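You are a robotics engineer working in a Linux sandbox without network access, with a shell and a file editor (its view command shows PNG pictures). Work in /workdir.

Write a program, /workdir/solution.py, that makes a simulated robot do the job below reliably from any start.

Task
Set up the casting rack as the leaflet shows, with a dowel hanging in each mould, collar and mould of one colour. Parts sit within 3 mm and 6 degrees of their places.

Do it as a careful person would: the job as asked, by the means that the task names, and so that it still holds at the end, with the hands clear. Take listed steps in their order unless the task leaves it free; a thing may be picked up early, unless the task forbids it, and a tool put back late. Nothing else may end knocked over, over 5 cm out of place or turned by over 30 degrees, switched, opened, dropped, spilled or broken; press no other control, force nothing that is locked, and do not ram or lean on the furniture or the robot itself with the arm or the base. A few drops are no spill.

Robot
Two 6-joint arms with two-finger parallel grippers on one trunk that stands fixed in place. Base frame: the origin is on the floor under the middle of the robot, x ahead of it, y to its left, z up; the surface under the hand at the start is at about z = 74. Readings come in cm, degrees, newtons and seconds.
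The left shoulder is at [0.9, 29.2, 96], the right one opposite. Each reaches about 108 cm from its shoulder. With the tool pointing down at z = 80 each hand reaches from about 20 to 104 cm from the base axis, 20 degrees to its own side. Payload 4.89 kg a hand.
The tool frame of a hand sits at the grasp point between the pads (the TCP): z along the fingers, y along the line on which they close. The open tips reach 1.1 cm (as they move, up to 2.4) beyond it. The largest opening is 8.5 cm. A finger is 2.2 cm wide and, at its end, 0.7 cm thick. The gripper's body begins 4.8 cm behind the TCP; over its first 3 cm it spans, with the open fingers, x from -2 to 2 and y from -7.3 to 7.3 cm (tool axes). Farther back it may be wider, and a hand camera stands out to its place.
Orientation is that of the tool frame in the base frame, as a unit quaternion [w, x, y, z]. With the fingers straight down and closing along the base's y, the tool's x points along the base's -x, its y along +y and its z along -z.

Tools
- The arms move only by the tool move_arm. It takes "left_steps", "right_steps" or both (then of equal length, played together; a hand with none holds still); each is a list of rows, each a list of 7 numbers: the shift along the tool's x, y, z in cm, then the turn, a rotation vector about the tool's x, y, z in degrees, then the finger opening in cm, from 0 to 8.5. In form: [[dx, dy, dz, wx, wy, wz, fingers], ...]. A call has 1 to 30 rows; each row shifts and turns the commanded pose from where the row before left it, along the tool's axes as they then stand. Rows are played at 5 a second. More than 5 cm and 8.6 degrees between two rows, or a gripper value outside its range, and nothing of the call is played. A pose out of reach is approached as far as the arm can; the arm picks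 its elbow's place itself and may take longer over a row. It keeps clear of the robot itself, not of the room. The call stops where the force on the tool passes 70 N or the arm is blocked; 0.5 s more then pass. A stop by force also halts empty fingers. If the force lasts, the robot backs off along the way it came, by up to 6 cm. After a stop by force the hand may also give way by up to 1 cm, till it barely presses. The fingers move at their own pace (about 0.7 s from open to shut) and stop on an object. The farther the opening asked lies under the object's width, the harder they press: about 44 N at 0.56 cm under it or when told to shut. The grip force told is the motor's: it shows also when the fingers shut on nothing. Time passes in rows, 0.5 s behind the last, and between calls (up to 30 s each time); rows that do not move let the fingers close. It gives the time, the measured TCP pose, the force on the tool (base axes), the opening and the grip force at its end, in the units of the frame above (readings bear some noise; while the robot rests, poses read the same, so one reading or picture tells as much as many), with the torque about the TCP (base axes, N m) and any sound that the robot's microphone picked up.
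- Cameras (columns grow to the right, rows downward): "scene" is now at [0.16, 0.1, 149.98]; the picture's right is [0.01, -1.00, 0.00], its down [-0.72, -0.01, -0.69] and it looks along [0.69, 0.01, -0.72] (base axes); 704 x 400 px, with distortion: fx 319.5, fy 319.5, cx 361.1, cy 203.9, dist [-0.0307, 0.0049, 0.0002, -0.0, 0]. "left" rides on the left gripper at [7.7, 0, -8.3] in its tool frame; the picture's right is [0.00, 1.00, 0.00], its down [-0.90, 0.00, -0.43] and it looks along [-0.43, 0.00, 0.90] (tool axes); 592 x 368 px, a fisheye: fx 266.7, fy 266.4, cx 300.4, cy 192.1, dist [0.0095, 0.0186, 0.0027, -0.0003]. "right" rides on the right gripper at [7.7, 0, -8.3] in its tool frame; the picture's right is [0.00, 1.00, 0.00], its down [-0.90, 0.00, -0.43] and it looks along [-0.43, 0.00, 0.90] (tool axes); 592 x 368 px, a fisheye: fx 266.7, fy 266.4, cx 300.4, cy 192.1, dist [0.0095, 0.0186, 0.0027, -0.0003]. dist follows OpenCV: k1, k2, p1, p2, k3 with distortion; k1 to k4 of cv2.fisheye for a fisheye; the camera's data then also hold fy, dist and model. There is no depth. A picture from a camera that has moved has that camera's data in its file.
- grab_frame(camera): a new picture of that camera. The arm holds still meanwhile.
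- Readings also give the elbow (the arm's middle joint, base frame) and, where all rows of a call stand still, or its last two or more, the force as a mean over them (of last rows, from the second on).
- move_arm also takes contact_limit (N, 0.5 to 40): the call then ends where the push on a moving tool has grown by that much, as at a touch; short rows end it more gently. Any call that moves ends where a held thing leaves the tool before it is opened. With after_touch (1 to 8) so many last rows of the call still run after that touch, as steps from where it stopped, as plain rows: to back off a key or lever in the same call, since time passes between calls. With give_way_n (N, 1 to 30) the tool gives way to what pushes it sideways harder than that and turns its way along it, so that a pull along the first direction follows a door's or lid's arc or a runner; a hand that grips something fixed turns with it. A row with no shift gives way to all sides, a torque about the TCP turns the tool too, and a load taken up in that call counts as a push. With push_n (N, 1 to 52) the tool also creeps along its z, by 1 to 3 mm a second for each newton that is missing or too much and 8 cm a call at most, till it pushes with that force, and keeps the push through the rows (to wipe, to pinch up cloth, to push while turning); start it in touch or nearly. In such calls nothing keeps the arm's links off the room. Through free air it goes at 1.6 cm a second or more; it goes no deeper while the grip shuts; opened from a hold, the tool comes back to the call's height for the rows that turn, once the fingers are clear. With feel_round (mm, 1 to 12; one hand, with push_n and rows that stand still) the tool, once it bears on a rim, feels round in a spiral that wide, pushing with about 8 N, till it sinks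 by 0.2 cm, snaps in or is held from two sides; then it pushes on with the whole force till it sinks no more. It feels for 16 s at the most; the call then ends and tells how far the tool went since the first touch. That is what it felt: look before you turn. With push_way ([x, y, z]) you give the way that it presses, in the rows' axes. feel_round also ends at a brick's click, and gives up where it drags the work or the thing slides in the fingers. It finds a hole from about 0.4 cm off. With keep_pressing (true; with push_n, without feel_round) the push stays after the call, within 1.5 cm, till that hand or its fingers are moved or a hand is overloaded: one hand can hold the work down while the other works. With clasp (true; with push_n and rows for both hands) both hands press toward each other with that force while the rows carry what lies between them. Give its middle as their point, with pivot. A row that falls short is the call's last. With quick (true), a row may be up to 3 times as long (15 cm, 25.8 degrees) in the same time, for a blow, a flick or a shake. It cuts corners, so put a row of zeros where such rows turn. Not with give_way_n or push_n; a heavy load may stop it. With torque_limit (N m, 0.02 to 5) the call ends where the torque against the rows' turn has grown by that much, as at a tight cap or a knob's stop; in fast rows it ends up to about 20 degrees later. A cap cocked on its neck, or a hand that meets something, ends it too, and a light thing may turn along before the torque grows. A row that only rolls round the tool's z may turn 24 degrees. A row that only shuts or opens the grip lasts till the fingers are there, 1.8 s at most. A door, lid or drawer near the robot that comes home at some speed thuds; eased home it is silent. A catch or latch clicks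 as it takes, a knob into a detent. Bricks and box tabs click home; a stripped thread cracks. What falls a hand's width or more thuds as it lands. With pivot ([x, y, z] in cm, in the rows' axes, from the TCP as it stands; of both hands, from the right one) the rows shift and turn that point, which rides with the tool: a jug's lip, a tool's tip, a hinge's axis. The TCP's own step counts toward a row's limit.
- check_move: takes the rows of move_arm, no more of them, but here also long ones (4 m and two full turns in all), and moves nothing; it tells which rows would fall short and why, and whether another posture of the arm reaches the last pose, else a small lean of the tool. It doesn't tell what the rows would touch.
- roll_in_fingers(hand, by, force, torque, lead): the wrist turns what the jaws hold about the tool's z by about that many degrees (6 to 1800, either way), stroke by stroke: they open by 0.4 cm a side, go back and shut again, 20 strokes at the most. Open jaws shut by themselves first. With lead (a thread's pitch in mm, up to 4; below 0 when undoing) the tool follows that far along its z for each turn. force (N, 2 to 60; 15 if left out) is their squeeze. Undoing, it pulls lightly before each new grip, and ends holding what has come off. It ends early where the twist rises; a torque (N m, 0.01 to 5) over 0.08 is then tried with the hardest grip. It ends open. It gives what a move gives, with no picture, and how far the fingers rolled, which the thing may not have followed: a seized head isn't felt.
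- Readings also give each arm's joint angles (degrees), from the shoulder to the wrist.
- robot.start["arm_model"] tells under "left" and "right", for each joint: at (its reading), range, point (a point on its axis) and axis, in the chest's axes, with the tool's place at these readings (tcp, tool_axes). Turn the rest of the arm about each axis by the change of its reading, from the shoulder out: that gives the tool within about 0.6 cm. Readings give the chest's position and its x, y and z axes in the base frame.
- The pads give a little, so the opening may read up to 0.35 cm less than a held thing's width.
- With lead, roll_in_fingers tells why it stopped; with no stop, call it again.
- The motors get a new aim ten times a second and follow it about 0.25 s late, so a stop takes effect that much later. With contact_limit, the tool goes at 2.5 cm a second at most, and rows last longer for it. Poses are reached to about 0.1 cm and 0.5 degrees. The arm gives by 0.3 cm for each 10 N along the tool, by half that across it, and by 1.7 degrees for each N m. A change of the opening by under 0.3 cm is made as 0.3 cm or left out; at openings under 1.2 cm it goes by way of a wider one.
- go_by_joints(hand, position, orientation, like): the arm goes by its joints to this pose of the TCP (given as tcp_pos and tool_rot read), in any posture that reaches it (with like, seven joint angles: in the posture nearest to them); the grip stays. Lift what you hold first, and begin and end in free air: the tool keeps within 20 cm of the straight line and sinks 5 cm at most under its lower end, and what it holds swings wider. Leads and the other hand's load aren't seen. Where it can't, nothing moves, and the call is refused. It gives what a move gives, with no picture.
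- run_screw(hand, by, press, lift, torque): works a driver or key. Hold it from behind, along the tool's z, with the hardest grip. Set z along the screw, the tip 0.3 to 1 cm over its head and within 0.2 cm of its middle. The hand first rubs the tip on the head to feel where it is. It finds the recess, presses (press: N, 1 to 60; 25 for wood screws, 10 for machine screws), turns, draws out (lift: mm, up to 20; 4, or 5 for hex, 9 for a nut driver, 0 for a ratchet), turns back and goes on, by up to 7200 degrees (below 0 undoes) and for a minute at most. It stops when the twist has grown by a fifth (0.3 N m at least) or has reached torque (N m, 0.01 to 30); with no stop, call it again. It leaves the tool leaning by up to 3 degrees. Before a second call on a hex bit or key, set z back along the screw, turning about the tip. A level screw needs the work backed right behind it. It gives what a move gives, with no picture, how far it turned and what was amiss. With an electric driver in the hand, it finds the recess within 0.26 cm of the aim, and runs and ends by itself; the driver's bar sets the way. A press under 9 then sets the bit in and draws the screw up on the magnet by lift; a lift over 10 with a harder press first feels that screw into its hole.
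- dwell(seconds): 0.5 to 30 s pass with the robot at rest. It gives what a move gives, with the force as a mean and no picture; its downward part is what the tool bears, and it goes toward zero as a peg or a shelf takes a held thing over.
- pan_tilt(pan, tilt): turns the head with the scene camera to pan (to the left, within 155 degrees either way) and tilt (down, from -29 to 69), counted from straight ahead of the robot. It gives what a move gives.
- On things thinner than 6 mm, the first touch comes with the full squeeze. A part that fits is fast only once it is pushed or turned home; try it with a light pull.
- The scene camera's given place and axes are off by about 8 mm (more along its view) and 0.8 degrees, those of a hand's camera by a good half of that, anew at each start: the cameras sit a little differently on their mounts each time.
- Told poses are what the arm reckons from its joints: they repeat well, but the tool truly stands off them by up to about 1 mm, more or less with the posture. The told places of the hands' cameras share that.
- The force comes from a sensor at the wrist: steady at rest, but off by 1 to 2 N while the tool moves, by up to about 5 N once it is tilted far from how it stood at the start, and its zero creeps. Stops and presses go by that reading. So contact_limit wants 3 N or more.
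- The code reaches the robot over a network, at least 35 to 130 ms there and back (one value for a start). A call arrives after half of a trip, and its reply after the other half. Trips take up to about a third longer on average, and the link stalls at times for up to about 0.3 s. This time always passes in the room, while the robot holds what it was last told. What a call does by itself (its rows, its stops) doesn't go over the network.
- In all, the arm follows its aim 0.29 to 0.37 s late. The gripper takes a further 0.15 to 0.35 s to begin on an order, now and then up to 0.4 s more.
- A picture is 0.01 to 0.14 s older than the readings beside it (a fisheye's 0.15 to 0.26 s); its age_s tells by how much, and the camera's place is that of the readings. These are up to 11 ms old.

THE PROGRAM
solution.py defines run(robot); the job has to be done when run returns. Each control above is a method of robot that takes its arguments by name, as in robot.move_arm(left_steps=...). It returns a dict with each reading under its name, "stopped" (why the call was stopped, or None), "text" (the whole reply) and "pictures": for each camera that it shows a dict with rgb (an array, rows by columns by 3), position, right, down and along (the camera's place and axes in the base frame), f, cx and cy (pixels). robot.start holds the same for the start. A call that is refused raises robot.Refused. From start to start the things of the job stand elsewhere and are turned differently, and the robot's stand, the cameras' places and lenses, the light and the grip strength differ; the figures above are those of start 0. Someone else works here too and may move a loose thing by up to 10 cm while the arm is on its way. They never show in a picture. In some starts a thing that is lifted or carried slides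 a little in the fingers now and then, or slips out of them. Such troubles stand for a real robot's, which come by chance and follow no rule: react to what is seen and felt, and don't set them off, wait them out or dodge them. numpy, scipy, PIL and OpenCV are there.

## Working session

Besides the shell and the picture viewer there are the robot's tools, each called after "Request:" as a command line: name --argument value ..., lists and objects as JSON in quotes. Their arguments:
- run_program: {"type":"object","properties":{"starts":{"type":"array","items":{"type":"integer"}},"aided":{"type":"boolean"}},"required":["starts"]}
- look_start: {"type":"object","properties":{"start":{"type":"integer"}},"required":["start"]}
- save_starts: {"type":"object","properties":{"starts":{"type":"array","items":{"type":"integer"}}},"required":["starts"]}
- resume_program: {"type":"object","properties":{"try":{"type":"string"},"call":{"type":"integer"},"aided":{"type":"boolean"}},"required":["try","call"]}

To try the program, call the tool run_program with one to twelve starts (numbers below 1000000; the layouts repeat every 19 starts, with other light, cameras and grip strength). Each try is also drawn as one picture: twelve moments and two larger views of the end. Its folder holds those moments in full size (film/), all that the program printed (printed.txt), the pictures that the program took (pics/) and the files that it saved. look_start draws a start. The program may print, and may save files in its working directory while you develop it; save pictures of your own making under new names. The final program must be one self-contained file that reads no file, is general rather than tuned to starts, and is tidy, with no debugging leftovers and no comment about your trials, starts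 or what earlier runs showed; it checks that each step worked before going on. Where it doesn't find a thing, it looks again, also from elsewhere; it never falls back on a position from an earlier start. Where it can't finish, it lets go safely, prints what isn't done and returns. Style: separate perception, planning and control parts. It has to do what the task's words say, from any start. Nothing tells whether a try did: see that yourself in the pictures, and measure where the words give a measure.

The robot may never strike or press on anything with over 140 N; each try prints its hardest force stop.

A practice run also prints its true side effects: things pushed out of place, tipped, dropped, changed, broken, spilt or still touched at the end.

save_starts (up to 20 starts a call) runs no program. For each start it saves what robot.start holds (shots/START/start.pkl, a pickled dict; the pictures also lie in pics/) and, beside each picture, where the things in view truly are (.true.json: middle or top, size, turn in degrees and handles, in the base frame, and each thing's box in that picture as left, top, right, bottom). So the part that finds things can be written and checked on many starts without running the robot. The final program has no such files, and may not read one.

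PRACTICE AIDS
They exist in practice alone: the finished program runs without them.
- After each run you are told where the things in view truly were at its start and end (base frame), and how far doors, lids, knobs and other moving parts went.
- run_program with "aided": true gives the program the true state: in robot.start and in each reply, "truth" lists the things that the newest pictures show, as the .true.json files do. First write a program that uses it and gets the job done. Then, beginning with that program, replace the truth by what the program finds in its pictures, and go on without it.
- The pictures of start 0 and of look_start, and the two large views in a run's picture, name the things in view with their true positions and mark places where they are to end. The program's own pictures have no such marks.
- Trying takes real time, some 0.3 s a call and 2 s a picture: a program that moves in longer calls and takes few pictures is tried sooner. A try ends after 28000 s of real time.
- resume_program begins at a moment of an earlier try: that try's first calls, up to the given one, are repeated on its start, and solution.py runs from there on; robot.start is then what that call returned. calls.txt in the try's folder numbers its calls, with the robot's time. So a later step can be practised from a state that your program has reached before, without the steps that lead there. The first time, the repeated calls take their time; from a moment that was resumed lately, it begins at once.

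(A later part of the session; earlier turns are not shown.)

```bash
cd /workdir; cat src/00_head.py src/10_geometry.py src/20_parts.py
```

```text
"""Sets up the casting rack as its leaflet shows.

The order is the leaflet's: spirit level, four jackets, four moulds, two uprights, the bar, four dowels.
Lengths are in cm, angles in degrees, forces in N, and places in the robot's base frame unless told otherwise.
"""

import itertools
import time
from collections import namedtuple

import cv2
import numpy as np
from scipy import ndimage
from scipy.sparse.csgraph import dijkstra
from scipy.spatial.transform import Rotation
# ---------------------------------------------------------------------------
# Geometry
# ---------------------------------------------------------------------------

EX, EY, EZ = np.eye(3)


def turn(vector):
    """Rotation matrix of a rotation vector in radians."""
    return cv2.Rodrigues(np.asarray(vector, float))[0]


def turn_vector(matrix):
    return Rotation.from_matrix(matrix).as_rotvec()


def about(axis, degrees):
    return turn(axis * np.radians(degrees))


def angle_between(a, b):
    return float(np.degrees(np.arctan2(np.linalg.norm(np.cross(a, b)), np.dot(a, b))))


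def wrap(degrees, period=360.0):
    return (degrees + period / 2) % period - period / 2


def unit(vectors):
    return vectors / (np.linalg.norm(vectors, axis=-1, keepdims=True) + 1e-12)


class Pose:
    """A rigid placement: position p (cm) and rotation matrix R, which products keep orthonormal."""

    def __init__(self, p=(0.0, 0.0, 0.0), R=np.eye(3)):
        self.p = np.array(p, float)
        self.R = R

    @staticmethod
    def flat(x, y, z, yaw=0.0):
        return Pose((x, y, z), about(EZ, yaw))

    def __mul__(self, other):
        R = self.R @ other.R
        return Pose(self.R @ other.p + self.p, 1.5 * R - 0.5 * R @ R.T @ R)

    def inverse(self):
        return Pose(-self.R.T @ self.p, self.R.T)

    def to_world(self, points):
        return np.asarray(points, float) @ self.R.T + self.p

    def to_local(self, points):
        return (np.asarray(points, float) - self.p) @ self.R

    def shifted(self, shift):
        return Pose(self.p + shift, self.R)

    def nudged(self, step):
        """Shifted by step[:3] (cm) and turned by step[3:] (degrees) in its own axes."""
        return self * Pose(step[:3], turn(np.radians(step[3:])))

    def step_to(self, other):
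        """The step for which self.nudged(step) equals other."""
        return np.r_[self.to_local(other.p), np.degrees(turn_vector(self.R.T @ other.R))]

    def toward(self, other, share):
        return self.nudged(self.step_to(other) * share)

    @property
    def yaw(self):
        return float(np.degrees(np.arctan2(self.R[1, 0], self.R[0, 0])))

    @property
    def tilt(self):
        return angle_between(self.R[:, 2], EZ)


def slab_span(origin, direction, low, high):
    """Where rays enter and leave the space between two parallel planes."""
    direction = np.where(np.abs(direction) < 1e-9, 1e-9, direction)
    a, b = (low - origin) / direction, (high - origin) / direction
    return np.minimum(a, b), np.maximum(a, b)


class Box:
    """A solid block between two corners."""

    def __init__(self, low, high):
        self.low, self.high = np.minimum(low, high).astype(float), np.maximum(low, high).astype(float)

    def distance(self, points):
        excess = np.maximum(self.low - points, points - self.high)
        return np.linalg.norm(np.maximum(excess, 0), axis=-1) + np.minimum(excess.max(-1), 0)

    def hides(self, points, eye, margin):
        enter, leave = slab_span(points, eye - points, self.low - margin, self.high + margin)
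        return np.maximum(enter.max(-1), 0) < np.minimum(leave.min(-1), 1)

    def surface(self, spacing):
        axes = [np.linspace(a, b, int(np.ceil((b - a) / spacing)) + 1) for a, b in zip(self.low, self.high)]
        grid = np.stack(np.meshgrid(*axes), -1).reshape(-1, 3)
        return grid[self.distance(grid) > -1e-6]


class Rod:
    """A solid cylinder along z."""

    def __init__(self, radius, bottom, top):
        self.radius, self.bottom, self.top = radius, bottom, top

    def distance(self, points):
        side = np.hypot(points[..., 0], points[..., 1]) - self.radius
        end = np.maximum(self.bottom - points[..., 2], points[..., 2] - self.top)
        return np.hypot(np.maximum(side, 0), np.maximum(end, 0)) + np.minimum(np.maximum(side, end), 0)

    def hides(self, points, eye, margin):
        ray = eye - points
        a = (ray[:, :2] ** 2).sum(1) + 1e-12
        middle = -(ray[:, :2] * points[:, :2]).sum(1) / a
        square = middle ** 2 - ((points[:, :2] ** 2).sum(1) - (self.radius + margin) ** 2) / a
        half = np.sqrt(np.maximum(square, 0))
        enter, leave = slab_span(points[:, 2], ray[:, 2], self.bottom - margin, self.top + margin)
        return np.maximum(np.maximum(enter, middle - half), 0) < np.minimum(np.minimum(leave, middle + half), 1)

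    def surface(self, spacing):
        count = max(6, int(np.ceil(2 * np.pi * self.radius / spacing)))
        angles = np.arange(count) * 2 * np.pi / count
        heights = np.linspace(self.bottom, self.top, int(np.ceil((self.top - self.bottom) / spacing)) + 1)
        return np.array([(self.radius * np.cos(a), self.radius * np.sin(a), z) for z in heights for a in angles])


def line(a, b, count):
    """Samples of a straight edge, as rows of point and tangent."""
    a, b = np.array(a, float), np.array(b, float)
    share = np.linspace(0.5, count - 0.5, count)[:, None] / count
    return np.hstack([a + share * (b - a), np.tile(unit(b - a), (count, 1))])


def ring(x, z, radius, count):
    angles = (np.arange(count) + 0.5) * 2 * np.pi / count
    c, s, zero = np.cos(angles), np.sin(angles), np.zeros(count)
    return np.stack([x + radius * c, radius * s, zero + z, -s, c, zero], 1)


def oblong(x, y, z, length, width, along, across):
    a, b, c, d = [(x + i * length / 2, y + j * width / 2, z) for i, j in ((-1, -1), (1, -1), (1, 1), (-1, 1))]
    return np.vstack([line(a, b, along), line(b, c, across), line(c, d, along), line(d, a, across)])


def block_edges(length, width, height, along, across, up):
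    posts = [line((i * length / 2, j * width / 2, 0), (i * length / 2, j * width / 2, height), up)
             for i in (-1, 1) for j in (-1, 1)]
    return np.vstack([oblong(0, 0, z, length, width, along, across) for z in (0, height)] + posts)


def flanks(eye, radius, bottom, top, count):
    """The two outlines of a cylinder along z, as seen from the eye."""
    spread = np.arccos(min(1.0, radius / max(np.hypot(eye[0], eye[1]), 1e-9)))
    angles = np.arctan2(eye[1], eye[0]) + np.array([-spread, spread])
    return np.vstack([line((x, y, bottom), (x, y, top), count)
                      for x, y in zip(radius * np.cos(angles), radius * np.sin(angles))])
# ---------------------------------------------------------------------------
# The kit and the hand
# ---------------------------------------------------------------------------

TABLE_Z = 74.0
HANDS = ("left", "right")
COLOURS = ("purple", "yellow", "pink", "teal")
BRASS = "yellow"

RACK_MIDDLE = -2.3
STATIONS = 6.8 * np.array([-1.5, -0.5, 0.5, 1.5])
POSTS = np.array([-15.7, 15.7])
LEVEL_X = 18.0
LABEL_Y = -3.8
BASE_TOP = 2.2
LEVEL_FLOOR, RECESS_FLOOR, SLOT_FLOOR = 1.6, 1.3, 0.7
JACKET_TOP = 3.5
UPRIGHT_TOP = 10.0
PIN_TOP = 12.0
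BAR_TOP = 1.4
COLLAR_FOOT, COLLAR_MIDDLE, BAND_TOP = 9.0, 10.0, 3.0
DOWEL_STAND_FLOOR, STAND_TOP, BAR_REST_TOP = 0.5, 3.5, 1.2
PLACE_TOLERANCE, TURN_TOLERANCE, SIGHT_ERROR = 0.3, 6.0, 0.15

STANDING = np.eye(3)
ON_SIDE = about(EY, 90)
ON_EDGE = about(EX, 90)
ON_HEAD = about(EX, 180)


class Shape:
    """What a kind of part looks like, in its own frame: z up, the origin under its middle.

    solids: its volume.  creases: its fixed edges.  barrels: the cylinders whose outlines show.
    painted: points that show its colour from any side.  period: the turn that maps it onto itself, 0 if round.
    """

    def __init__(self, name, solids, creases, painted, barrels=(), period=0, spacing=0.9):
        self.name, self.solids, self.barrels, self.period = name, solids, barrels, period
        self.creases = np.vstack(creases)
        self.painted = np.vstack(painted)[:, :3]
        self.skin = np.vstack([solid.surface(spacing) for solid in solids])
        self.middle = (self.skin.min(0) + self.skin.max(0)) / 2
        self.radius = np.linalg.norm(self.skin - self.middle, axis=1).max()

    def edges(self, eye):
        return np.vstack([self.creases] + [flanks(eye, *barrel) for barrel in self.barrels])

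    def distance(self, points):
        return np.min([solid.distance(points) for solid in self.solids], axis=0)


def plain(name, *solids):
    """A shape that is only kept clear of."""
    return Shape(name, list(solids), [np.zeros((0, 6))], [np.zeros((0, 3))], period=360, spacing=10)


BASE = Shape(
    "base", [Box((-20.3, -4.8, 0), (20.3, 4.8, BASE_TOP))],
    [oblong(0, 0, BASE_TOP, 40.6, 9.6, 60, 16), ring(LEVEL_X, BASE_TOP, 1.55, 12)]
    + [oblong(RACK_MIDDLE + x, LABEL_Y, BASE_TOP, 4.0, 1.2, 6, 3) for x in STATIONS]
    + [ring(RACK_MIDDLE + x, BASE_TOP, 2.65, 16) for x in STATIONS]
    + [oblong(RACK_MIDDLE + x, 0, BASE_TOP, 2.0, 3.82, 3, 5) for x in POSTS],
    [line((-19, y, BASE_TOP), (19, y, BASE_TOP), 20) for y in (-2.8, 3.2, 4.0)], period=360)
LEVEL = Shape(
    "spirit level", [Rod(1.38, 0, 1.8)],
    [ring(0, 1.82, 1.18, 20), ring(0, 1.63, 1.35, 12), ring(0, 1.83, 0.29, 16), ring(0, 0, 1.37, 32)],
    [ring(0, 1.4, 0.55, 12)], barrels=[(1.37, 0, 1.6, 4)])
JACKET = Shape(
    "jacket", [Rod(2.46, 0, 3.5)],
    [ring(0, 3.48, 2.47, 36), ring(0, 3.48, 2.22, 36), ring(0, 0, 2.46, 36)],
    [ring(0, z, 2.15, 10) for z in (1.0, 1.75, 2.5)], barrels=[(2.46, 0, 3.5, 7)])
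MOULD = Shape(
    "mould", [Rod(2.4, 3.6, 4.8), Rod(2.08, 0, 3.6)],
    [ring(0, 4.8, 2.4, 36), ring(0, 4.82, 1.82, 36), ring(0, 3.6, 2.4, 24), ring(0, 0, 2.08, 32)],
    [ring(0, 4.7, 2.1, 12), ring(0, 4.0, 1.5, 8), ring(0, 2.0, 1.4, 8)],
    barrels=[(2.4, 3.6, 4.8, 3), (2.08, 0, 3.6, 6)])
UPRIGHT = Shape(
    "upright", [Box((-0.9, -1.8, 0), (0.9, 1.8, UPRIGHT_TOP)), Rod(0.4, UPRIGHT_TOP, PIN_TOP)],
    [block_edges(1.8, 3.6, UPRIGHT_TOP - 0.1, 8, 12, 14)],
    [line((0, y, 0.5), (0, y, 9.0), 8) for y in (-1.1, 0, 1.1)],
    barrels=[(0.4, UPRIGHT_TOP, 11.6, 4)], period=180)
BAR = Shape(
    "bar", [Box((-17.5, -1.5, 0), (17.5, 1.5, BAR_TOP))],
    [block_edges(35.0, 3.0, BAR_TOP, 50, 8, 2)]
    + [ring(x, BAR_TOP - 0.1, 0.36, 12) for x in STATIONS] + [ring(x, BAR_TOP - 0.1, 0.44, 12) for x in POSTS],
    [line((-17, y, BAR_TOP), (17, y, BAR_TOP), 20) for y in (-0.95, 0.95)], period=180)
DOWEL = Shape(
    "dowel", [Rod(0.89, 9.2, 10.8), Rod(0.3, 0, 11.8)],
    [ring(0, 11.85, 0.3, 10), ring(0, 10.8, 0.89, 24), ring(0, 9.2, 0.89, 24), ring(0, 0, 0.3, 16)],
    [ring(0, 9.6, 0.55, 8), ring(0, 10.1, 0.6, 8)],
    barrels=[(0.89, 9.2, 10.8, 4), (0.3, 0, COLLAR_FOOT, 14), (0.3, 10.8, 11.8, 2)])

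LEAFLET_FOOT = Shape("leaflet foot", [Box((-21, 0, 0), (21, 3, 0.2))], [np.zeros((0, 6))],
                     [line((-20, 1, 0.1), (20, 1, 0.1), 10)], period=360)
LEAFLET = Shape("leaflet", [Box((-21, 0, 0), (21, 15, 32))],
                [line((-20.7, 0, 0.1), (20.7, 0, 0.1), 40)] + [line((x, 0, 0), (x, 0, 24), 24) for x in (-20.7, 20.7)],
                [np.zeros((0, 3))], period=360, spacing=10)
LEAFLET_LEAN = 26.0

KIT = ([(UPRIGHT, "walnut", 2)] + [(shape, colour, 1) for shape in (MOULD, DOWEL) for colour in COLOURS]
       + [(JACKET, "grey", 4), (LEVEL, "lime", 1), (BAR, "white", 1)])


class Body:
    """A thing on the table. seat is the place in the rack that it has been given, if any."""

    def __init__(self, shape, pose, colour=None):
        self.shape, self.pose, self.colour = shape, pose, colour
        self.seat = None

    def __str__(self):
        return f"{self.colour} {self.shape.name}" if self.shape in (MOULD, DOWEL) else self.shape.name

    @property
    def middle(self):
        return self.pose.to_world(self.shape.middle)

    def distance(self, points):
        return self.shape.distance(self.pose.to_local(points))

    def hides(self, points, eye, margin):
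        points, eye = self.pose.to_local(points), self.pose.to_local(eye)
        return np.any([solid.hides(points, eye, margin) for solid in self.shape.solids], axis=0)

    @property
    def skin(self):
        return self.pose.to_world(self.shape.skin)

    @property
    def materials(self):
        """What tells a tall part's outline from the edges of the hole under it."""
        return {UPRIGHT: ("walnut",), DOWEL: ("pine", "board", "pink", self.colour)}.get(self.shape, ())

    def colour_from(self, eye):
        """The colour that shows from there: the spirit level is brass but for its face."""
        turned_away = self.shape is LEVEL and angle_between(self.pose.R[:, 2], eye - self.middle) > 66
        return BRASS if turned_away else self.colour

    @property
    def hidden_below(self):
        """How far up a dowel that stands as in its stand can't be seen."""
        in_stand = self.shape is DOWEL and self.standing and self.pose.p[2] < TABLE_Z + DOWEL_STAND_FLOOR + 0.3
        return STAND_TOP - DOWEL_STAND_FLOOR + 0.5 if in_stand else -np.inf

    @property
    def standing(self):
        return self.pose.tilt < 8

    def at(self, pose):
        return Body(self.shape, pose, self.colour)


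class Seat:
    """A part's place in the rack: its x along the base, the height of its foot, and that at which it first engages.

    A part that bears less than slack above its place is taken to be home.
    """

    def __init__(self, shape, colour, x, height, mouth, supports=()):
        self.shape, self.colour, self.supports = shape, colour, supports
        self.place = Pose((x, 0, height))
        self.depth = mouth - height
        self.slack = np.clip(0.4 * self.depth, 0.3, 0.6)
        self.part = None

    def __str__(self):
        return str(Body(self.shape, self.place, self.colour))

    def holds(self, body, base):
        """Whether a body sits in this seat."""
        if (body.shape, body.colour) != (self.shape, self.colour):
            return False
        nominal = base.pose * self.place
        step = nominal.step_to(aligned(self.shape, body.pose, nominal))
        off = np.linalg.norm(body.middle - nominal.to_world(self.shape.middle))
        return off < PLACE_TOLERANCE + SIGHT_ERROR and np.linalg.norm(step[3:]) < TURN_TOLERANCE

    def target(self, base):
        """Where the part has to go, given where the parts that carry it really are."""
        nominal = base.pose * self.place
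        if not self.supports:
            return nominal
        if self.shape is BAR:
            a, b = [seat.part.pose.to_world(PIN_TOP * EZ) for seat in self.supports]
            return Pose.flat(*(a + b)[:2] / 2, nominal.p[2], np.degrees(np.arctan2(*(b - a)[1::-1])))
        support = self.supports[0]
        designed = base.pose * support.place
        return aligned(support.shape, support.part.pose, designed) * designed.inverse() * nominal


class Spot:
    """A place on the table where a part is set down for a while."""

    supports, slack = (), 1.2

    def __init__(self, pose, depth=0.5):
        self.pose, self.depth = pose, depth

    def target(self, base):
        return self.pose


def aligned(shape, pose, other):
    """Of the poses in which a shape looks just as in this one, the nearest to the other."""
    between = pose.R.T @ other.R
    angle = np.degrees(np.arctan2(between[1, 0] - between[0, 1], between[0, 0] + between[1, 1]))
    return pose * Pose.flat(0, 0, 0, angle - wrap(angle, shape.period) if shape.period else angle)


def rack_seats(labels):
    """The seats in the leaflet's order, as one list for each of its steps."""
    jackets = [Seat(JACKET, "grey", RACK_MIDDLE + x, RECESS_FLOOR, BASE_TOP) for x in STATIONS]
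    moulds = [Seat(MOULD, colour, RACK_MIDDLE + x, RECESS_FLOOR, RECESS_FLOOR + JACKET_TOP, [jacket])
              for x, colour, jacket in zip(STATIONS, labels, jackets)]
    uprights = [Seat(UPRIGHT, "walnut", RACK_MIDDLE + x, SLOT_FLOOR, BASE_TOP) for x in POSTS]
    bar = Seat(BAR, "white", RACK_MIDDLE, SLOT_FLOOR + UPRIGHT_TOP, SLOT_FLOOR + PIN_TOP, uprights)
    top = SLOT_FLOOR + UPRIGHT_TOP + BAR_TOP
    dowels = [Seat(DOWEL, colour, RACK_MIDDLE + x, top - COLLAR_FOOT, top, [bar]) for x, colour in zip(STATIONS, labels)]
    return [[Seat(LEVEL, "lime", LEVEL_X, LEVEL_FLOOR, BASE_TOP)], jackets, moulds, uprights, [bar], dowels]


WIDEST = 8.5
PAD_WIDTH, PAD_DEPTH = 2.2, 0.8
CAMERA_MOUNT = Pose((7.69, 0, -8.355), about(EY, -25.48) @ about(EZ, 90))


def fingertip(opening):
    """How far the tips reach beyond the TCP; they swing forward on their links as they close."""
    swing = np.sqrt(5.715 ** 2 - (3.76 - (WIDEST - opening) / 2) ** 2) - 4.3
    return min(2.4, 1.1 + swing)


def link_outline(opening):
    """The corners of a finger's linkage as y and z in the tool frame, from the palm round to the knuckle and back."""
    tip, inner, swing = fingertip(opening), opening / 2, np.radians(39 - 45.8 * opening / WIDEST)
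    knuckle = np.array([3.7, -8.1]) + 3.17 * np.array([np.cos(swing), np.sin(swing)])
    return np.array([(0, -4.8), (inner, tip - 3.8), (inner + 3.15, tip - 4.2), knuckle, (knuckle[0], -9.5)])


def finger_solids(opening):
    """Blocks round the fingers and their links, in the tool frame."""
    tip, inner = fingertip(opening), opening / 2
    return [box for side in (-1, 1) for box in (
        Box((-1.1, side * inner, tip), (1.1, side * (inner + 0.8), tip - 1.2)),
        Box((-1.1, side * inner, tip - 0.9), (1.1, side * (inner + 1.45), tip - 3.8)),
        Box((-1.9, side * inner, tip - 3.7), (1.9, side * (inner + 3.05), tip - 6.0)),
        Box((-1.9, side * min(inner, 1.5), tip - 5.8), (1.9, side * max(inner + 3.05, 6.6), -9.5)))]
```

```bash
cd /workdir; cat src/30_perception.py
```

```text
# ---------------------------------------------------------------------------
# Perception: pictures
# ---------------------------------------------------------------------------

# Each material is a stretch in the plane of log(red / green) and log(blue / green), from lit to shaded.
HUES = {
    "table": ((-0.19, 0.17), (-0.27, 0.23)),
    "grey": ((-0.10, 0.11), (-0.11, 0.15)),
    "neutral": ((0.0, 0.0), (-0.02, 0.02)),
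    "pine": ((0.08, -0.19), (0.24, -0.47)),
    "board": ((0.13, -0.12), (0.20, -0.20)),
    "walnut": ((0.26, -0.23), (0.44, -0.46)),
    "lime": ((-0.14, -0.55), (-0.24, -1.5)),
    "yellow": ((0.14, -0.8), (0.28, -2.2)),
    "teal": ((-0.62, 0.03), (-2.2, 0.05)),
    "purple": ((0.18, 0.32), (0.8, 1.15)),
    "pink": ((0.40, 0.19), (1.0, 0.42)),
}
MATERIALS = list(HUES) + ["white", "unseen"]
KINDRED = {"grey": ("neutral",), "white": ("neutral",), "walnut": ("board",), "pine": ("board",)}
HUE_RANGE, HUE_STEP = 2.5, 0.01
TABLE_RGB = np.array([76.5, 95.0, 115.3], np.float32)
DARK_LEVEL, WHITE_LEVEL = 45.0, 135.0
PAINT_CONTRAST = 30.0


def hue_table():
    """The nearest material for every pair of colour ratios."""
    axis = np.arange(-HUE_RANGE, HUE_RANGE + HUE_STEP / 2, HUE_STEP)
    grid = np.stack(np.meshgrid(axis, axis, indexing="ij"), -1)
    gaps = []
    for a, b in np.array(list(HUES.values())):
        share = np.clip((grid - a) @ (b - a) / np.dot(b - a, b - a), 0, 1)
        gaps.append(np.linalg.norm(grid - a - share[..., None] * (b - a), axis=-1))
    return np.argmin(gaps, axis=0).astype(np.uint8)


HUE_TABLE = hue_table()


def painted_as(labels, colour):
    """Which labels a thing of this colour may show, in shade or in light thrown back by its surroundings."""
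    return np.isin(labels, [MATERIALS.index(material) for material in (colour,) + KINDRED.get(colour, ())])


def sample(image, pixels, mode=cv2.INTER_LINEAR):
    """The image's values at a two-dimensional array of pixel positions."""
    return cv2.remap(image, pixels.astype(np.float32), None, mode, borderMode=cv2.BORDER_REPLICATE)


class Camera:
    """A hand camera: how it sits off its told mount, and how it renders the table's blue."""

    def __init__(self):
        self.error = Pose()
        self.table_rgb = None

    def balance(self, image):
        """The picture scaled so that the table has its reference colour."""
        pixels = image[::3, ::3].reshape(-1, 3)
        first = self.table_rgb is None
        if first:
            blueness = np.log((pixels[:, 2] + 5) / (pixels[:, 0] + 5))
            bluish = (pixels[:, 1] > pixels[:, 0]) & (pixels[:, 2] > 1.08 * pixels[:, 1]) & (pixels[:, 1] > 40)
            chosen = pixels[bluish & (blueness > 0.24)]
            self.table_rgb = np.median(chosen, axis=0) if len(chosen) > 200 else TABLE_RGB
        table = pixels[classify(pixels * TABLE_RGB / self.table_rgb) == MATERIALS.index("table")]
        if len(table) > 0.06 * len(pixels):
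            seen = np.median(table, axis=0)
            cast = self.table_rgb / self.table_rgb[1]
            self.table_rgb = seen[1] * (cast + (1.0 if first else 0.15) * (seen / seen[1] - cast))
        return image * (TABLE_RGB / self.table_rgb).astype(np.float32)


def classify(image):
    logs = np.log(image + 8)
    red, blue = [np.round((np.clip(logs[..., k] - logs[..., 1], -HUE_RANGE, HUE_RANGE) + HUE_RANGE) / HUE_STEP)
                 .astype(int) for k in (0, 2)]
    labels = HUE_TABLE[red, blue]
    pale = np.isin(labels, [MATERIALS.index("neutral"), MATERIALS.index("grey")])
    labels[pale & (image[..., 1] > WHITE_LEVEL)] = MATERIALS.index("white")
    dull = np.isin(labels, [MATERIALS.index(material) for material in ("table", "neutral", "board", "pine", "lime")])
    labels[dull & (image[..., 1] < DARK_LEVEL)] = MATERIALS.index("grey")
    return labels


class View:
    """One picture of a hand's fisheye camera, with its gradients and its materials."""

    LENS_CIRCLE = 1.08

    def __init__(self, picture, camera, opening):
        u, _, vt = np.linalg.svd(np.stack([picture["right"], picture["down"], picture["along"]], 1))
        self.told = Pose(picture["position"], u @ vt)
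        self.tool = self.told * CAMERA_MOUNT.inverse()
        self.camera, self.opening = camera, opening
        self.fingers = Body(plain("fingers", *finger_solids(opening)), self.tool)
        self.focal = np.array([picture["f"], picture["fy"]], float)
        self.centre = np.array([picture["cx"], picture["cy"]], float)
        self.distortion = np.array(picture["dist"], float)
        raw = np.asarray(picture["rgb"], np.float32)
        self.size = np.array(raw.shape[1::-1])
        self.image = camera.balance(cv2.GaussianBlur(raw, (0, 0), 0.6))
        self.labels = classify(cv2.GaussianBlur(self.image, (0, 0), 0.9))
        self.gx = cv2.Sobel(self.image, cv2.CV_32F, 1, 0, ksize=3) / 8
        self.gy = cv2.Sobel(self.image, cv2.CV_32F, 0, 1, ksize=3) / 8
        tensor = np.stack([(a * b).sum(-1) for a, b in ((self.gx, self.gx), (self.gx, self.gy), (self.gy, self.gy))], -1)
        tensor = cv2.GaussianBlur(tensor, (0, 0), 0.8)
        self.edginess = tensor / (tensor[..., :1] + tensor[..., 2:] + 25.0)
        self.masks = {}

    @property
    def pose(self):
        return self.told * self.camera.error

    def project(self, points):
        local = self.pose.to_local(points)
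        side = np.hypot(local[..., 0], local[..., 1]) + 1e-9
        angle = np.arctan2(side, local[..., 2])
        bent = angle * np.polyval(np.r_[self.distortion[::-1], 1.0], angle ** 2)
        return local[..., :2] * (bent / side)[..., None] * self.focal + self.centre

    def shows(self, points, bodies=(), margin=0.25):
        """Which points lie in the picture, hidden neither by the fingers nor by these bodies."""
        pixels, eye = self.project(points), self.pose.p
        shown = (pixels > 4).all(1) & (pixels < self.size - 5).all(1)
        shown &= np.linalg.norm((pixels - self.centre) / self.focal, axis=1) < self.LENS_CIRCLE
        for body in [self.fingers, *bodies]:
            shown &= ~body.hides(points, eye, margin)
        return shown

    def materials(self, points, bodies=()):
        columns, rows = self.project(points).round().clip(0, self.size - 1).astype(int).T
        return np.where(self.shows(points, bodies, 0.1), self.labels[rows, columns], MATERIALS.index("unseen"))

    def outline(self, body, others):
        """The visible edge samples of a body: points in its own frame, their pixels and the edges' normals there."""
        eye = body.pose.to_local(self.pose.p)
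        edges = body.shape.edges(eye)
        lifted = edges[:, :3] + 0.25 * unit(eye - edges[:, :3])
        shown = self.shows(body.pose.to_world(lifted), others, 0.15) & (edges[:, 2] > body.hidden_below)
        for solid in body.shape.solids:
            shown &= ~solid.hides(lifted, eye, -0.02)
        points, tangents = edges[shown, :3], edges[shown, 3:]
        pixels = self.project(body.pose.to_world(points))
        along = unit(self.project(body.pose.to_world(points + 0.01 * tangents)) - pixels)
        return points, pixels, along[:, ::-1] * (1, -1)

    def paint_mask(self, materials):
        """How much each pixel shows one of these materials, and the gradients of that."""
        if materials not in self.masks:
            shown = np.isin(self.labels, [MATERIALS.index(material) for material in materials]).astype(np.float32)
            mask = cv2.GaussianBlur(shown, (0, 0), 0.7)
            self.masks[materials] = np.dstack([cv2.dilate(mask, np.ones((3, 3)))]
                                              + [cv2.Sobel(mask, cv2.CV_32F, *axis) / 8 for axis in ((1, 0), (0, 1))])
        return self.masks[materials]

    def nearest_edges(self, pixels, normals, reach, materials=()):
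        """For each sample the offset along its normal to the likeliest edge, and a weight from 0 to 1.

        With materials, edges beside one of them are preferred, and their border counts as an edge even in shade.
        """
        steps = np.arange(-reach - 0.5, reach + 0.51, 0.5)
        slope = paint = 0
        for aside in (-1, 0, 1):
            spots = (pixels + aside * normals[:, ::-1] * (-1, 1))[:, None] + steps[:, None] * normals[:, None]
            slope = slope + sum(sample(gradient, spots, cv2.INTER_CUBIC) * normals[:, k, None, None]
                                for k, gradient in enumerate((self.gx, self.gy))) / 3
            if materials:
                paint = paint + sample(self.paint_mask(materials), spots) / 3
        strength = np.linalg.norm(slope, axis=2)
        own = np.ones(strength.shape)
        if materials:
            strength = np.hypot(strength, PAINT_CONTRAST * (paint[..., 1:] * normals[:, None]).sum(2))
            own = 0.35 + 0.65 * (2 * paint[..., 0]).clip(0, 1) ** 2
        before, here, after = strength[:, :-2], strength[:, 1:-1], strength[:, 2:]
        merit = ((here >= before) & (here > after)) * np.sqrt(here) * own[:, 1:-1] * np.exp(-(steps[1:-1] / reach) ** 2)
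        best = np.arange(len(pixels)), merit.argmax(1)
        bend = np.minimum(before[best] - 2 * here[best] + after[best], -1e-6)
        offsets = steps[1:-1][best[1]] + np.clip(0.25 * (before[best] - after[best]) / bend, -0.5, 0.5)
        return offsets, (merit[best] > 0) * np.clip((here[best] - 1.0) / 4.0, 0, 1)


# ---------------------------------------------------------------------------
# Perception: fitting the parts' edges to the pictures
# ---------------------------------------------------------------------------

PIXEL_NOISE = 0.8
FINE = (3, 2, 1.5, 1.5)
COARSE = (6, 4, 3, 2, 1.5, 1.5)
WIDE = (16, 14, 12, 10, 8, 6, 4, 3, 2, 2)
ON_TABLE = np.array([1.0, 1.0, 0, 0, 0, 10.0])

Evidence = namedtuple("Evidence", "edges paint count")


def adjust(apply, spread, body, views, others, reaches):
    """Finds the step for apply() that lays the body's edges on those of the pictures.

    spread is how far each component of the step is expected to go; components with none stay at zero.
    """
    free = np.flatnonzero(spread)
    prior = np.diag(1 / spread[free] ** 2)
    step = np.zeros(len(spread))
    for reach in reaches:
        apply(step)
        matches = []
        for view in views:
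            points, pixels, normals = view.outline(body, others)
            if len(points):
                matches.append((view, points, pixels, normals, *view.nearest_edges(pixels, normals, reach, body.materials)))
        if not matches:
            break
        offsets, trust = [np.concatenate([match[k] for match in matches]) for k in (4, 5)]
        slopes = []
        for k in free:
            apply(step + 1e-3 * np.eye(len(step))[k])
            slopes.append(np.concatenate([((view.project(body.pose.to_world(points)) - pixels) * normals).sum(1)
                                          for view, points, pixels, normals, _, _ in matches]) / 1e-3)
        slopes = np.stack(slopes, 1)
        change = np.zeros(len(free))
        for scale in (0.6 * reach, 0.35 * reach, 0.3 * reach):
            weights = trust / (1 + ((offsets - slopes @ change) / scale) ** 2) / PIXEL_NOISE ** 2
            change = np.linalg.solve(slopes.T @ (slopes * weights[:, None]) + prior,
                                     slopes.T @ (weights * offsets) - prior @ step[free])
        step[free] += change
    apply(step)
    return step


def fit(body, views, others, spread, reaches=FINE, pivot=None):
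    """A copy of the body, moved onto its edges. The freedom is given in the pivot's axes (the table's if none)."""
    pivot = pivot or Pose(body.middle)
    moved, carried = body.at(body.pose), pivot.inverse() * body.pose

    def apply(step):
        moved.pose = pivot.nudged(step) * carried

    adjust(apply, np.asarray(spread, float), moved, views, others, reaches)
    return moved


def evidence(body, views, others):
    """The shares of the body's visible edges and paint that the pictures bear out, and the count of edge samples."""
    hits, paint = [np.zeros(0)], [np.zeros(0)]
    for view in views:
        _, pixels, normals = view.outline(body, others)
        if len(pixels):
            tolerance = 0.55 + 0.05 * view.focal[0] / max(10, np.linalg.norm(body.middle - view.pose.p))
            offsets, trust = view.nearest_edges(pixels, normals, 2, body.materials)
            hits.append(np.minimum(1, 2 * trust) * (np.abs(offsets) < tolerance))
        found = view.materials(body.pose.to_world(body.shape.painted), others)
        paint.append(painted_as(found[found != MATERIALS.index("unseen")], body.colour_from(view.pose.p)))
    hits, paint = np.concatenate(hits), np.concatenate(paint)
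    return Evidence(hits.sum() / (len(hits) + 3), (paint.sum() + 0.5) / (len(paint) + 1), len(hits))


def convincing(found, edges=0.55):
    return found.count >= 20 and found.edges > edges and found.paint > 0.3


def scan(body, poses, shifts, views, others, paint_weight=0.4):
    """A copy of the body at the one of these poses, plus one of these shifts, that suits the pictures best."""
    best, best_score = body, -np.inf
    for pose in poses:
        trial = body.at(pose)
        edge_sum, edge_count, paint_sum, paint_count = np.zeros(len(shifts)), 10, 0, 2
        for view in views:
            points, _, normals = view.outline(trial, others)
            if len(points):
                tensor = sample(view.edginess, view.project(pose.to_world(points) + shifts[:, None]))
                across = np.stack([normals[:, 0] ** 2 - 0.3, 2 * normals.prod(1), normals[:, 1] ** 2 - 0.3], 1)
                edge_sum, edge_count = edge_sum + (tensor * across).sum((1, 2)), edge_count + len(points)
            painted = pose.to_world(body.shape.painted)
            painted = painted[view.shows(painted, others, 0.1)]
            if len(painted):
                found = sample(view.labels, view.project(painted + shifts[:, None]), cv2.INTER_NEAREST)
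                paint_sum = paint_sum + painted_as(found, trial.colour_from(view.pose.p)).sum(1)
                paint_count += len(painted)
        scores = edge_sum / edge_count + paint_weight * paint_sum / paint_count
        if scores.max() > best_score:
            best, best_score = body.at(pose.shifted(shifts[scores.argmax()])), scores.max()
    return best


def swings(body, pivot, angles):
    """The body's poses when it is swung about the pivot's y by each of these angles."""
    return [pivot * Pose(R=about(EY, angle)) * pivot.inverse() * body.pose for angle in angles]


def swung_to_band(dowel, view, pivot):
    """The dowel, swung so that the top of its red band lies where the view shows it; its flanks can't tell that."""
    facing = 0.3 * unit(dowel.pose.to_local(view.pose.p) * (1, 1, 0))
    heights = np.arange(-1.85, 1.9, 0.1)
    poses = swings(dowel, pivot, np.arange(-30, 30, 0.1))
    points = np.array([pose.to_world(facing + (BAND_TOP + heights[:, None]) * EZ) for pose in poses])
    red, green, _ = sample(view.image, view.project(points)).transpose(2, 0, 1)
    contrast = -2 * (((red - green) / (red + 10)).clip(0.05) * np.sign(heights)).mean(1)
    stretches, count = ndimage.label(contrast > 0.15)
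    best = (contrast * (stretches == 1)).argmax()
    log("   band", round(best / 10 - 30, 1), round(contrast[best], 2))  # dev
    askance = angle_between(view.pose.p - points[best, 0], poses[best].R[:, 2]) > 10
    return dowel.at(poses[best]) if count and askance and view.shows(points[best]).all() else dowel


def pin_glint(upright, views, others):
    """How much the place of an upright's pin stands out from what lies on both sides of it; steel has no clear edge."""
    axis = upright.pose.to_world(np.arange(UPRIGHT_TOP + 0.4, PIN_TOP - 0.2, 0.2)[:, None] * EZ)
    block, ridges = Body(plain("block", UPRIGHT.solids[0]), upright.pose), [np.zeros(3)]
    for view in views:
        shown = axis[view.shows(axis, others + [block], 0.0)]
        if len(shown):
            aside = unit(np.cross(upright.pose.R[:, 2], view.pose.p - shown[0]))
            points = shown[:, None] + np.array([-0.7, 0.7, -0.2, 0, 0.2])[:, None] * aside
            blue = sample(view.image, view.project(points))[..., 2]
            sides, middle = blue[:, :2], blue[:, 2:]
            ridges.append(np.maximum(middle.max(1) - sides.max(1), sides.min(1) - middle.min(1)).clip(0))
    log("   glint", np.concatenate(ridges).mean().round(1), len(np.concatenate(ridges)))  # dev
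    return np.concatenate(ridges).mean()


def shift_grid(a, b, reach, spacing):
    steps = np.arange(-reach, reach + spacing / 2, spacing)
    return np.array([i * a + j * b for i in steps for j in steps])


def turned(body, degrees):
    """The body's pose, turned about the vertical through the middle of its bulk."""
    middle = body.skin.mean(0)
    return Pose(middle, about(EZ, degrees)) * body.pose.shifted(-middle)


def best_views(body, views, others, count):
    """Those of the views that show the most of the body from nearest."""
    def worth(view):
        return len(view.outline(body, others)[0]) / np.linalg.norm(view.pose.p - body.middle) ** 1.5

    return sorted(views, key=worth, reverse=True)[:count]


def calibrate(base, cameras, views):
    """Fits the base's place and the cameras' mounts together. Returns the base."""
    first, errors = base.pose, [camera.error for camera in cameras]
    moved = base.at(first)

    def apply(step):
        moved.pose = first.nudged(step[:6])
        for k, camera in enumerate(cameras):
            camera.error = errors[k].nudged(step[6 * k + 6:6 * k + 12])

    spread = np.r_[ON_TABLE, np.tile([0.6, 0.6, 0.6, 0.5, 0.5, 0.5], len(cameras))]
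    adjust(apply, spread, moved, views, (), WIDE)
    return moved


# ---------------------------------------------------------------------------
# Perception: searching the table
# ---------------------------------------------------------------------------

class Chart:
    """What several views show in level slices over an area, on a grid."""

    CELL = 0.5

    def __init__(self, views, low, high):
        self.views = views
        self.origin = np.array(low, float)
        axes = [np.arange(a, b, self.CELL) for a, b in zip(low, high)]
        self.cells = np.stack(np.meshgrid(*axes, indexing="ij"), -1)
        self.slices = {}

    def slice(self, height):
        """For each view the material that it shows at each cell, and how much that counts."""
        points = np.dstack([self.cells, np.full(self.cells.shape[:2], TABLE_Z + height)])
        layers = self.slices.setdefault(height, [])
        for view in self.views[len(layers):]:
            found = view.materials(points.reshape(-1, 3)).reshape(points.shape[:2])
            nearness = (30 / np.linalg.norm(points - view.pose.p, axis=-1)) ** 2
            layers.append((found, (found != MATERIALS.index("unseen")) * nearness))
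        return layers

    def share(self, material, height):
        layers = self.slice(round(height, 1))
        hits = sum((labels == MATERIALS.index(material)) * weight for labels, weight in layers)
        return (hits / (sum(weight for _, weight in layers) + 0.05)).astype(np.float32)

    def spots(self, shape, colour, rest, yaws, allowed, count):
        """Likely poses of a shape that rests so: where its sections show its colour and their surroundings don't."""
        heights = rest.to_world(shape.painted)[:, 2].clip(0.1)
        heights = np.unique(np.round(np.percentile(heights, (15, 50, 85)), 1))
        patch = self.patch(shape.radius + 2)
        shares = [self.share(colour, height) for height in heights]
        poses = [Pose(R=about(EZ, yaw)) * rest for yaw in yaws]
        scores = np.zeros((len(poses),) + self.cells.shape[:2])
        for score, pose in zip(scores, poses):
            for height, share in zip(heights, shares):
                score += standing_out(share, shape.distance(pose.to_local(patch + (height - 0.1) * EZ))) / len(heights)
        best = scores.max(0) * allowed
        return [poses[scores[:, i, j].argmax()].shifted(np.r_[self.cells[i, j], TABLE_Z])
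                for i, j in peaks(best, count)]

    def knobs(self, colour, radius, heights, allowed, count):
        """Likely places, at any of these heights, of a small thing of this colour."""
        gap = np.linalg.norm(self.patch(radius + 2), axis=-1) - radius
        scores = np.array([standing_out(self.share(colour, height), gap) * allowed for height in heights])
        return [np.r_[self.cells[i, j], TABLE_Z + heights[k]] for k, i, j in peaks(scores, count)]

    def patch(self, radius):
        """The cells round the origin, as far as this radius."""
        steps = self.CELL * np.arange(-int(radius / self.CELL), int(radius / self.CELL) + 1)
        return np.stack(np.meshgrid(steps, steps, [0.0], indexing="ij"), -1)[:, :, 0]


def standing_out(share, gap):
    """At each cell, how much more of a material shows in a section than round it; gap is the distance from that."""
    inside, around = gap < 0.05, (gap > 0.4) & (gap < 1.5)
    return cv2.filter2D(share, -1, (inside / max(inside.sum(), 1) - 0.7 * around / around.sum()).astype(np.float32))


def peaks(scores, count):
    """The indices of the highest summits."""
    found = np.argwhere((scores == ndimage.maximum_filter(scores, 7)) & (scores > 0.12))
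    return sorted(map(tuple, found), key=lambda cell: -scores[cell])[:count]


def dowels_from(collar, colour, views, count):
    """Dowels with their collar at this place, pointing in the ways that best suit the wood and the red band."""
    ranks = np.arange(4000) + 0.5
    tilts, yaws = np.arccos(1 - 2 * ranks / len(ranks)), np.pi * (1 + 5 ** 0.5) * ranks
    attitudes = Rotation.from_euler("ZY", np.c_[yaws, tilts]).as_matrix()
    heights = np.arange(0.5, COLLAR_FOOT, 1.0)
    points = collar + attitudes[:, None, :, 2] * (heights - COLLAR_MIDDLE)[:, None]
    scores = np.where(points[:, 0, 2] > TABLE_Z - 0.3, 0.0, -np.inf)
    for view in views:
        found = view.materials(points.reshape(-1, 3)).reshape(len(attitudes), -1)
        scores += np.where(heights < BAND_TOP, 3 * painted_as(found, "pink"), painted_as(found, "pine")).sum(1)
    for _ in range(count):
        attitude = attitudes[scores.argmax()]
        yield Body(DOWEL, Pose(collar - COLLAR_MIDDLE * attitude[:, 2], attitude), colour)
        scores[attitudes[:, :, 2] @ attitude[:, 2] > 0.97] = -np.inf


class Clutter:
    """The wooden stands and rests, carved out of the views and kept as a field of distances."""

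    LAYERS = 9

    def __init__(self, chart, allowed, bodies):
        self.origin = np.r_[chart.origin, TABLE_Z]
        taken = allowed & (chart.share("table", 0.0) < 0.5)
        volume = np.zeros(taken.shape + (self.LAYERS + 8,), bool)
        for layer in range(self.LAYERS):
            cells = chart.cells[taken]
            if not len(cells):
                break
            points = np.c_[cells, np.full(len(cells), TABLE_Z + layer * Chart.CELL)]
            found = np.array([view.materials(points, bodies) for view in chart.views])
            seen = found != MATERIALS.index("unseen")
            solid = seen & (found != MATERIALS.index("table")) & (found != MATERIALS.index("grey"))
            taken[taken] = solid.sum(0) > 0.85 * seen.sum(0)
            volume[..., layer] = taken = ndimage.binary_opening(taken, np.ones((2, 2)))
        volume[0, 0, 0] = True
        self.gaps = ((ndimage.distance_transform_edt(~volume) - 0.5) * Chart.CELL).astype(np.float32)

    def distance(self, points):
        cells = np.moveaxis((points - self.origin) / Chart.CELL, -1, 0)
        return ndimage.map_coordinates(self.gaps, cells, order=1, mode="nearest")


def resting(shape, attitude, lift=0.0):
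    """The pose of a shape that lies in this attitude on a level plane, with its middle over the origin."""
    middle = attitude @ shape.middle
    return Pose((-middle[0], -middle[1], lift - (shape.skin @ attitude.T)[:, 2].min()), attitude)


def find_table(chart):
    """The blue table top as its pose and its half sizes, with x pointing away from the robot."""
    blue = ndimage.binary_opening(chart.share("table", 0.0) > 0.5, iterations=2)
    regions, count = ndimage.label(ndimage.binary_dilation(blue, iterations=4))
    if not count:
        return None
    cells = chart.cells[blue & (regions == 1 + np.bincount(regions[regions > 0] - 1).argmax())]
    frame = Pose.flat(0, 0, TABLE_Z, wrap(cv2.minAreaRect(cells.astype(np.float32))[2], 90))
    low, high = np.percentile(cells @ frame.R[:2, :2], (0.1, 99.9), axis=0)
    return frame * Pose(np.r_[(low + high) / 2, 0]), (high - low) / 2 + Chart.CELL


def read_labels(base, views):
    """The colour of the label at each station of the base, and how clearly the least clear one shows."""
    votes = np.zeros((len(STATIONS), len(COLOURS)))
    for station, x in enumerate(RACK_MIDDLE + STATIONS):
        points = base.pose.to_world(line((x - 1.5, LABEL_Y, BASE_TOP), (x + 1.5, LABEL_Y, BASE_TOP), 6)[:, :3])
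        found = np.concatenate([view.materials(points) for view in views])
        found = found[found != MATERIALS.index("unseen")]
        votes[station] = [(found == MATERIALS.index(colour)).sum() / max(len(found), 1) for colour in COLOURS]
    stations = np.arange(len(STATIONS))
    order = max(itertools.permutations(stations), key=lambda order: votes[stations, order].sum())
    return [COLOURS[k] for k in order], votes[stations, order].min()


def find_base(chart):
    """The base's rough pose, from cameras that need not be calibrated yet."""
    best, best_score = None, 0.0
    everywhere = np.ones(chart.cells.shape[:2])
    for pose in chart.spots(BASE, "pine", resting(BASE, STANDING), np.arange(0, 180, 3), everywhere, 3):
        for half_turn in (0, 180):
            base = Body(BASE, pose * Pose.flat(0, 0, 0, half_turn), "pine")
            score = 0
            for view in best_views(base, chart.views, (), 2):
                seen = scan(base, [turned(base, a) for a in (-3, 0, 3)], shift_grid(EX, EY, 2.0, 0.4), [view], ())
                score += read_labels(seen, [view])[1] + evidence(seen, [view], ()).paint
            if score > best_score:
                best, best_score = base, score
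    return best if best_score > 1.2 else None


def find_leaflet(chart, base):
    """The leaflet, which leans back from a line behind the base."""
    behind = base.pose.to_local(np.dstack([chart.cells, np.zeros(chart.cells.shape[:2])]))[..., 1]
    away = np.sign(base.pose.R[0, 1])
    yaws = -90 + np.arange(-12, 12.1, 1.5)
    poses = chart.spots(LEAFLET_FOOT, "white", resting(LEAFLET_FOOT, STANDING), yaws, behind * away > 5, 1)
    if not poses:
        return None
    leaflet = Body(LEAFLET, poses[0] * Pose(R=about(EX, -LEAFLET_LEAN)))
    return fit(leaflet, best_views(leaflet, chart.views, [base], 6), [base], ON_TABLE, WIDE)
```

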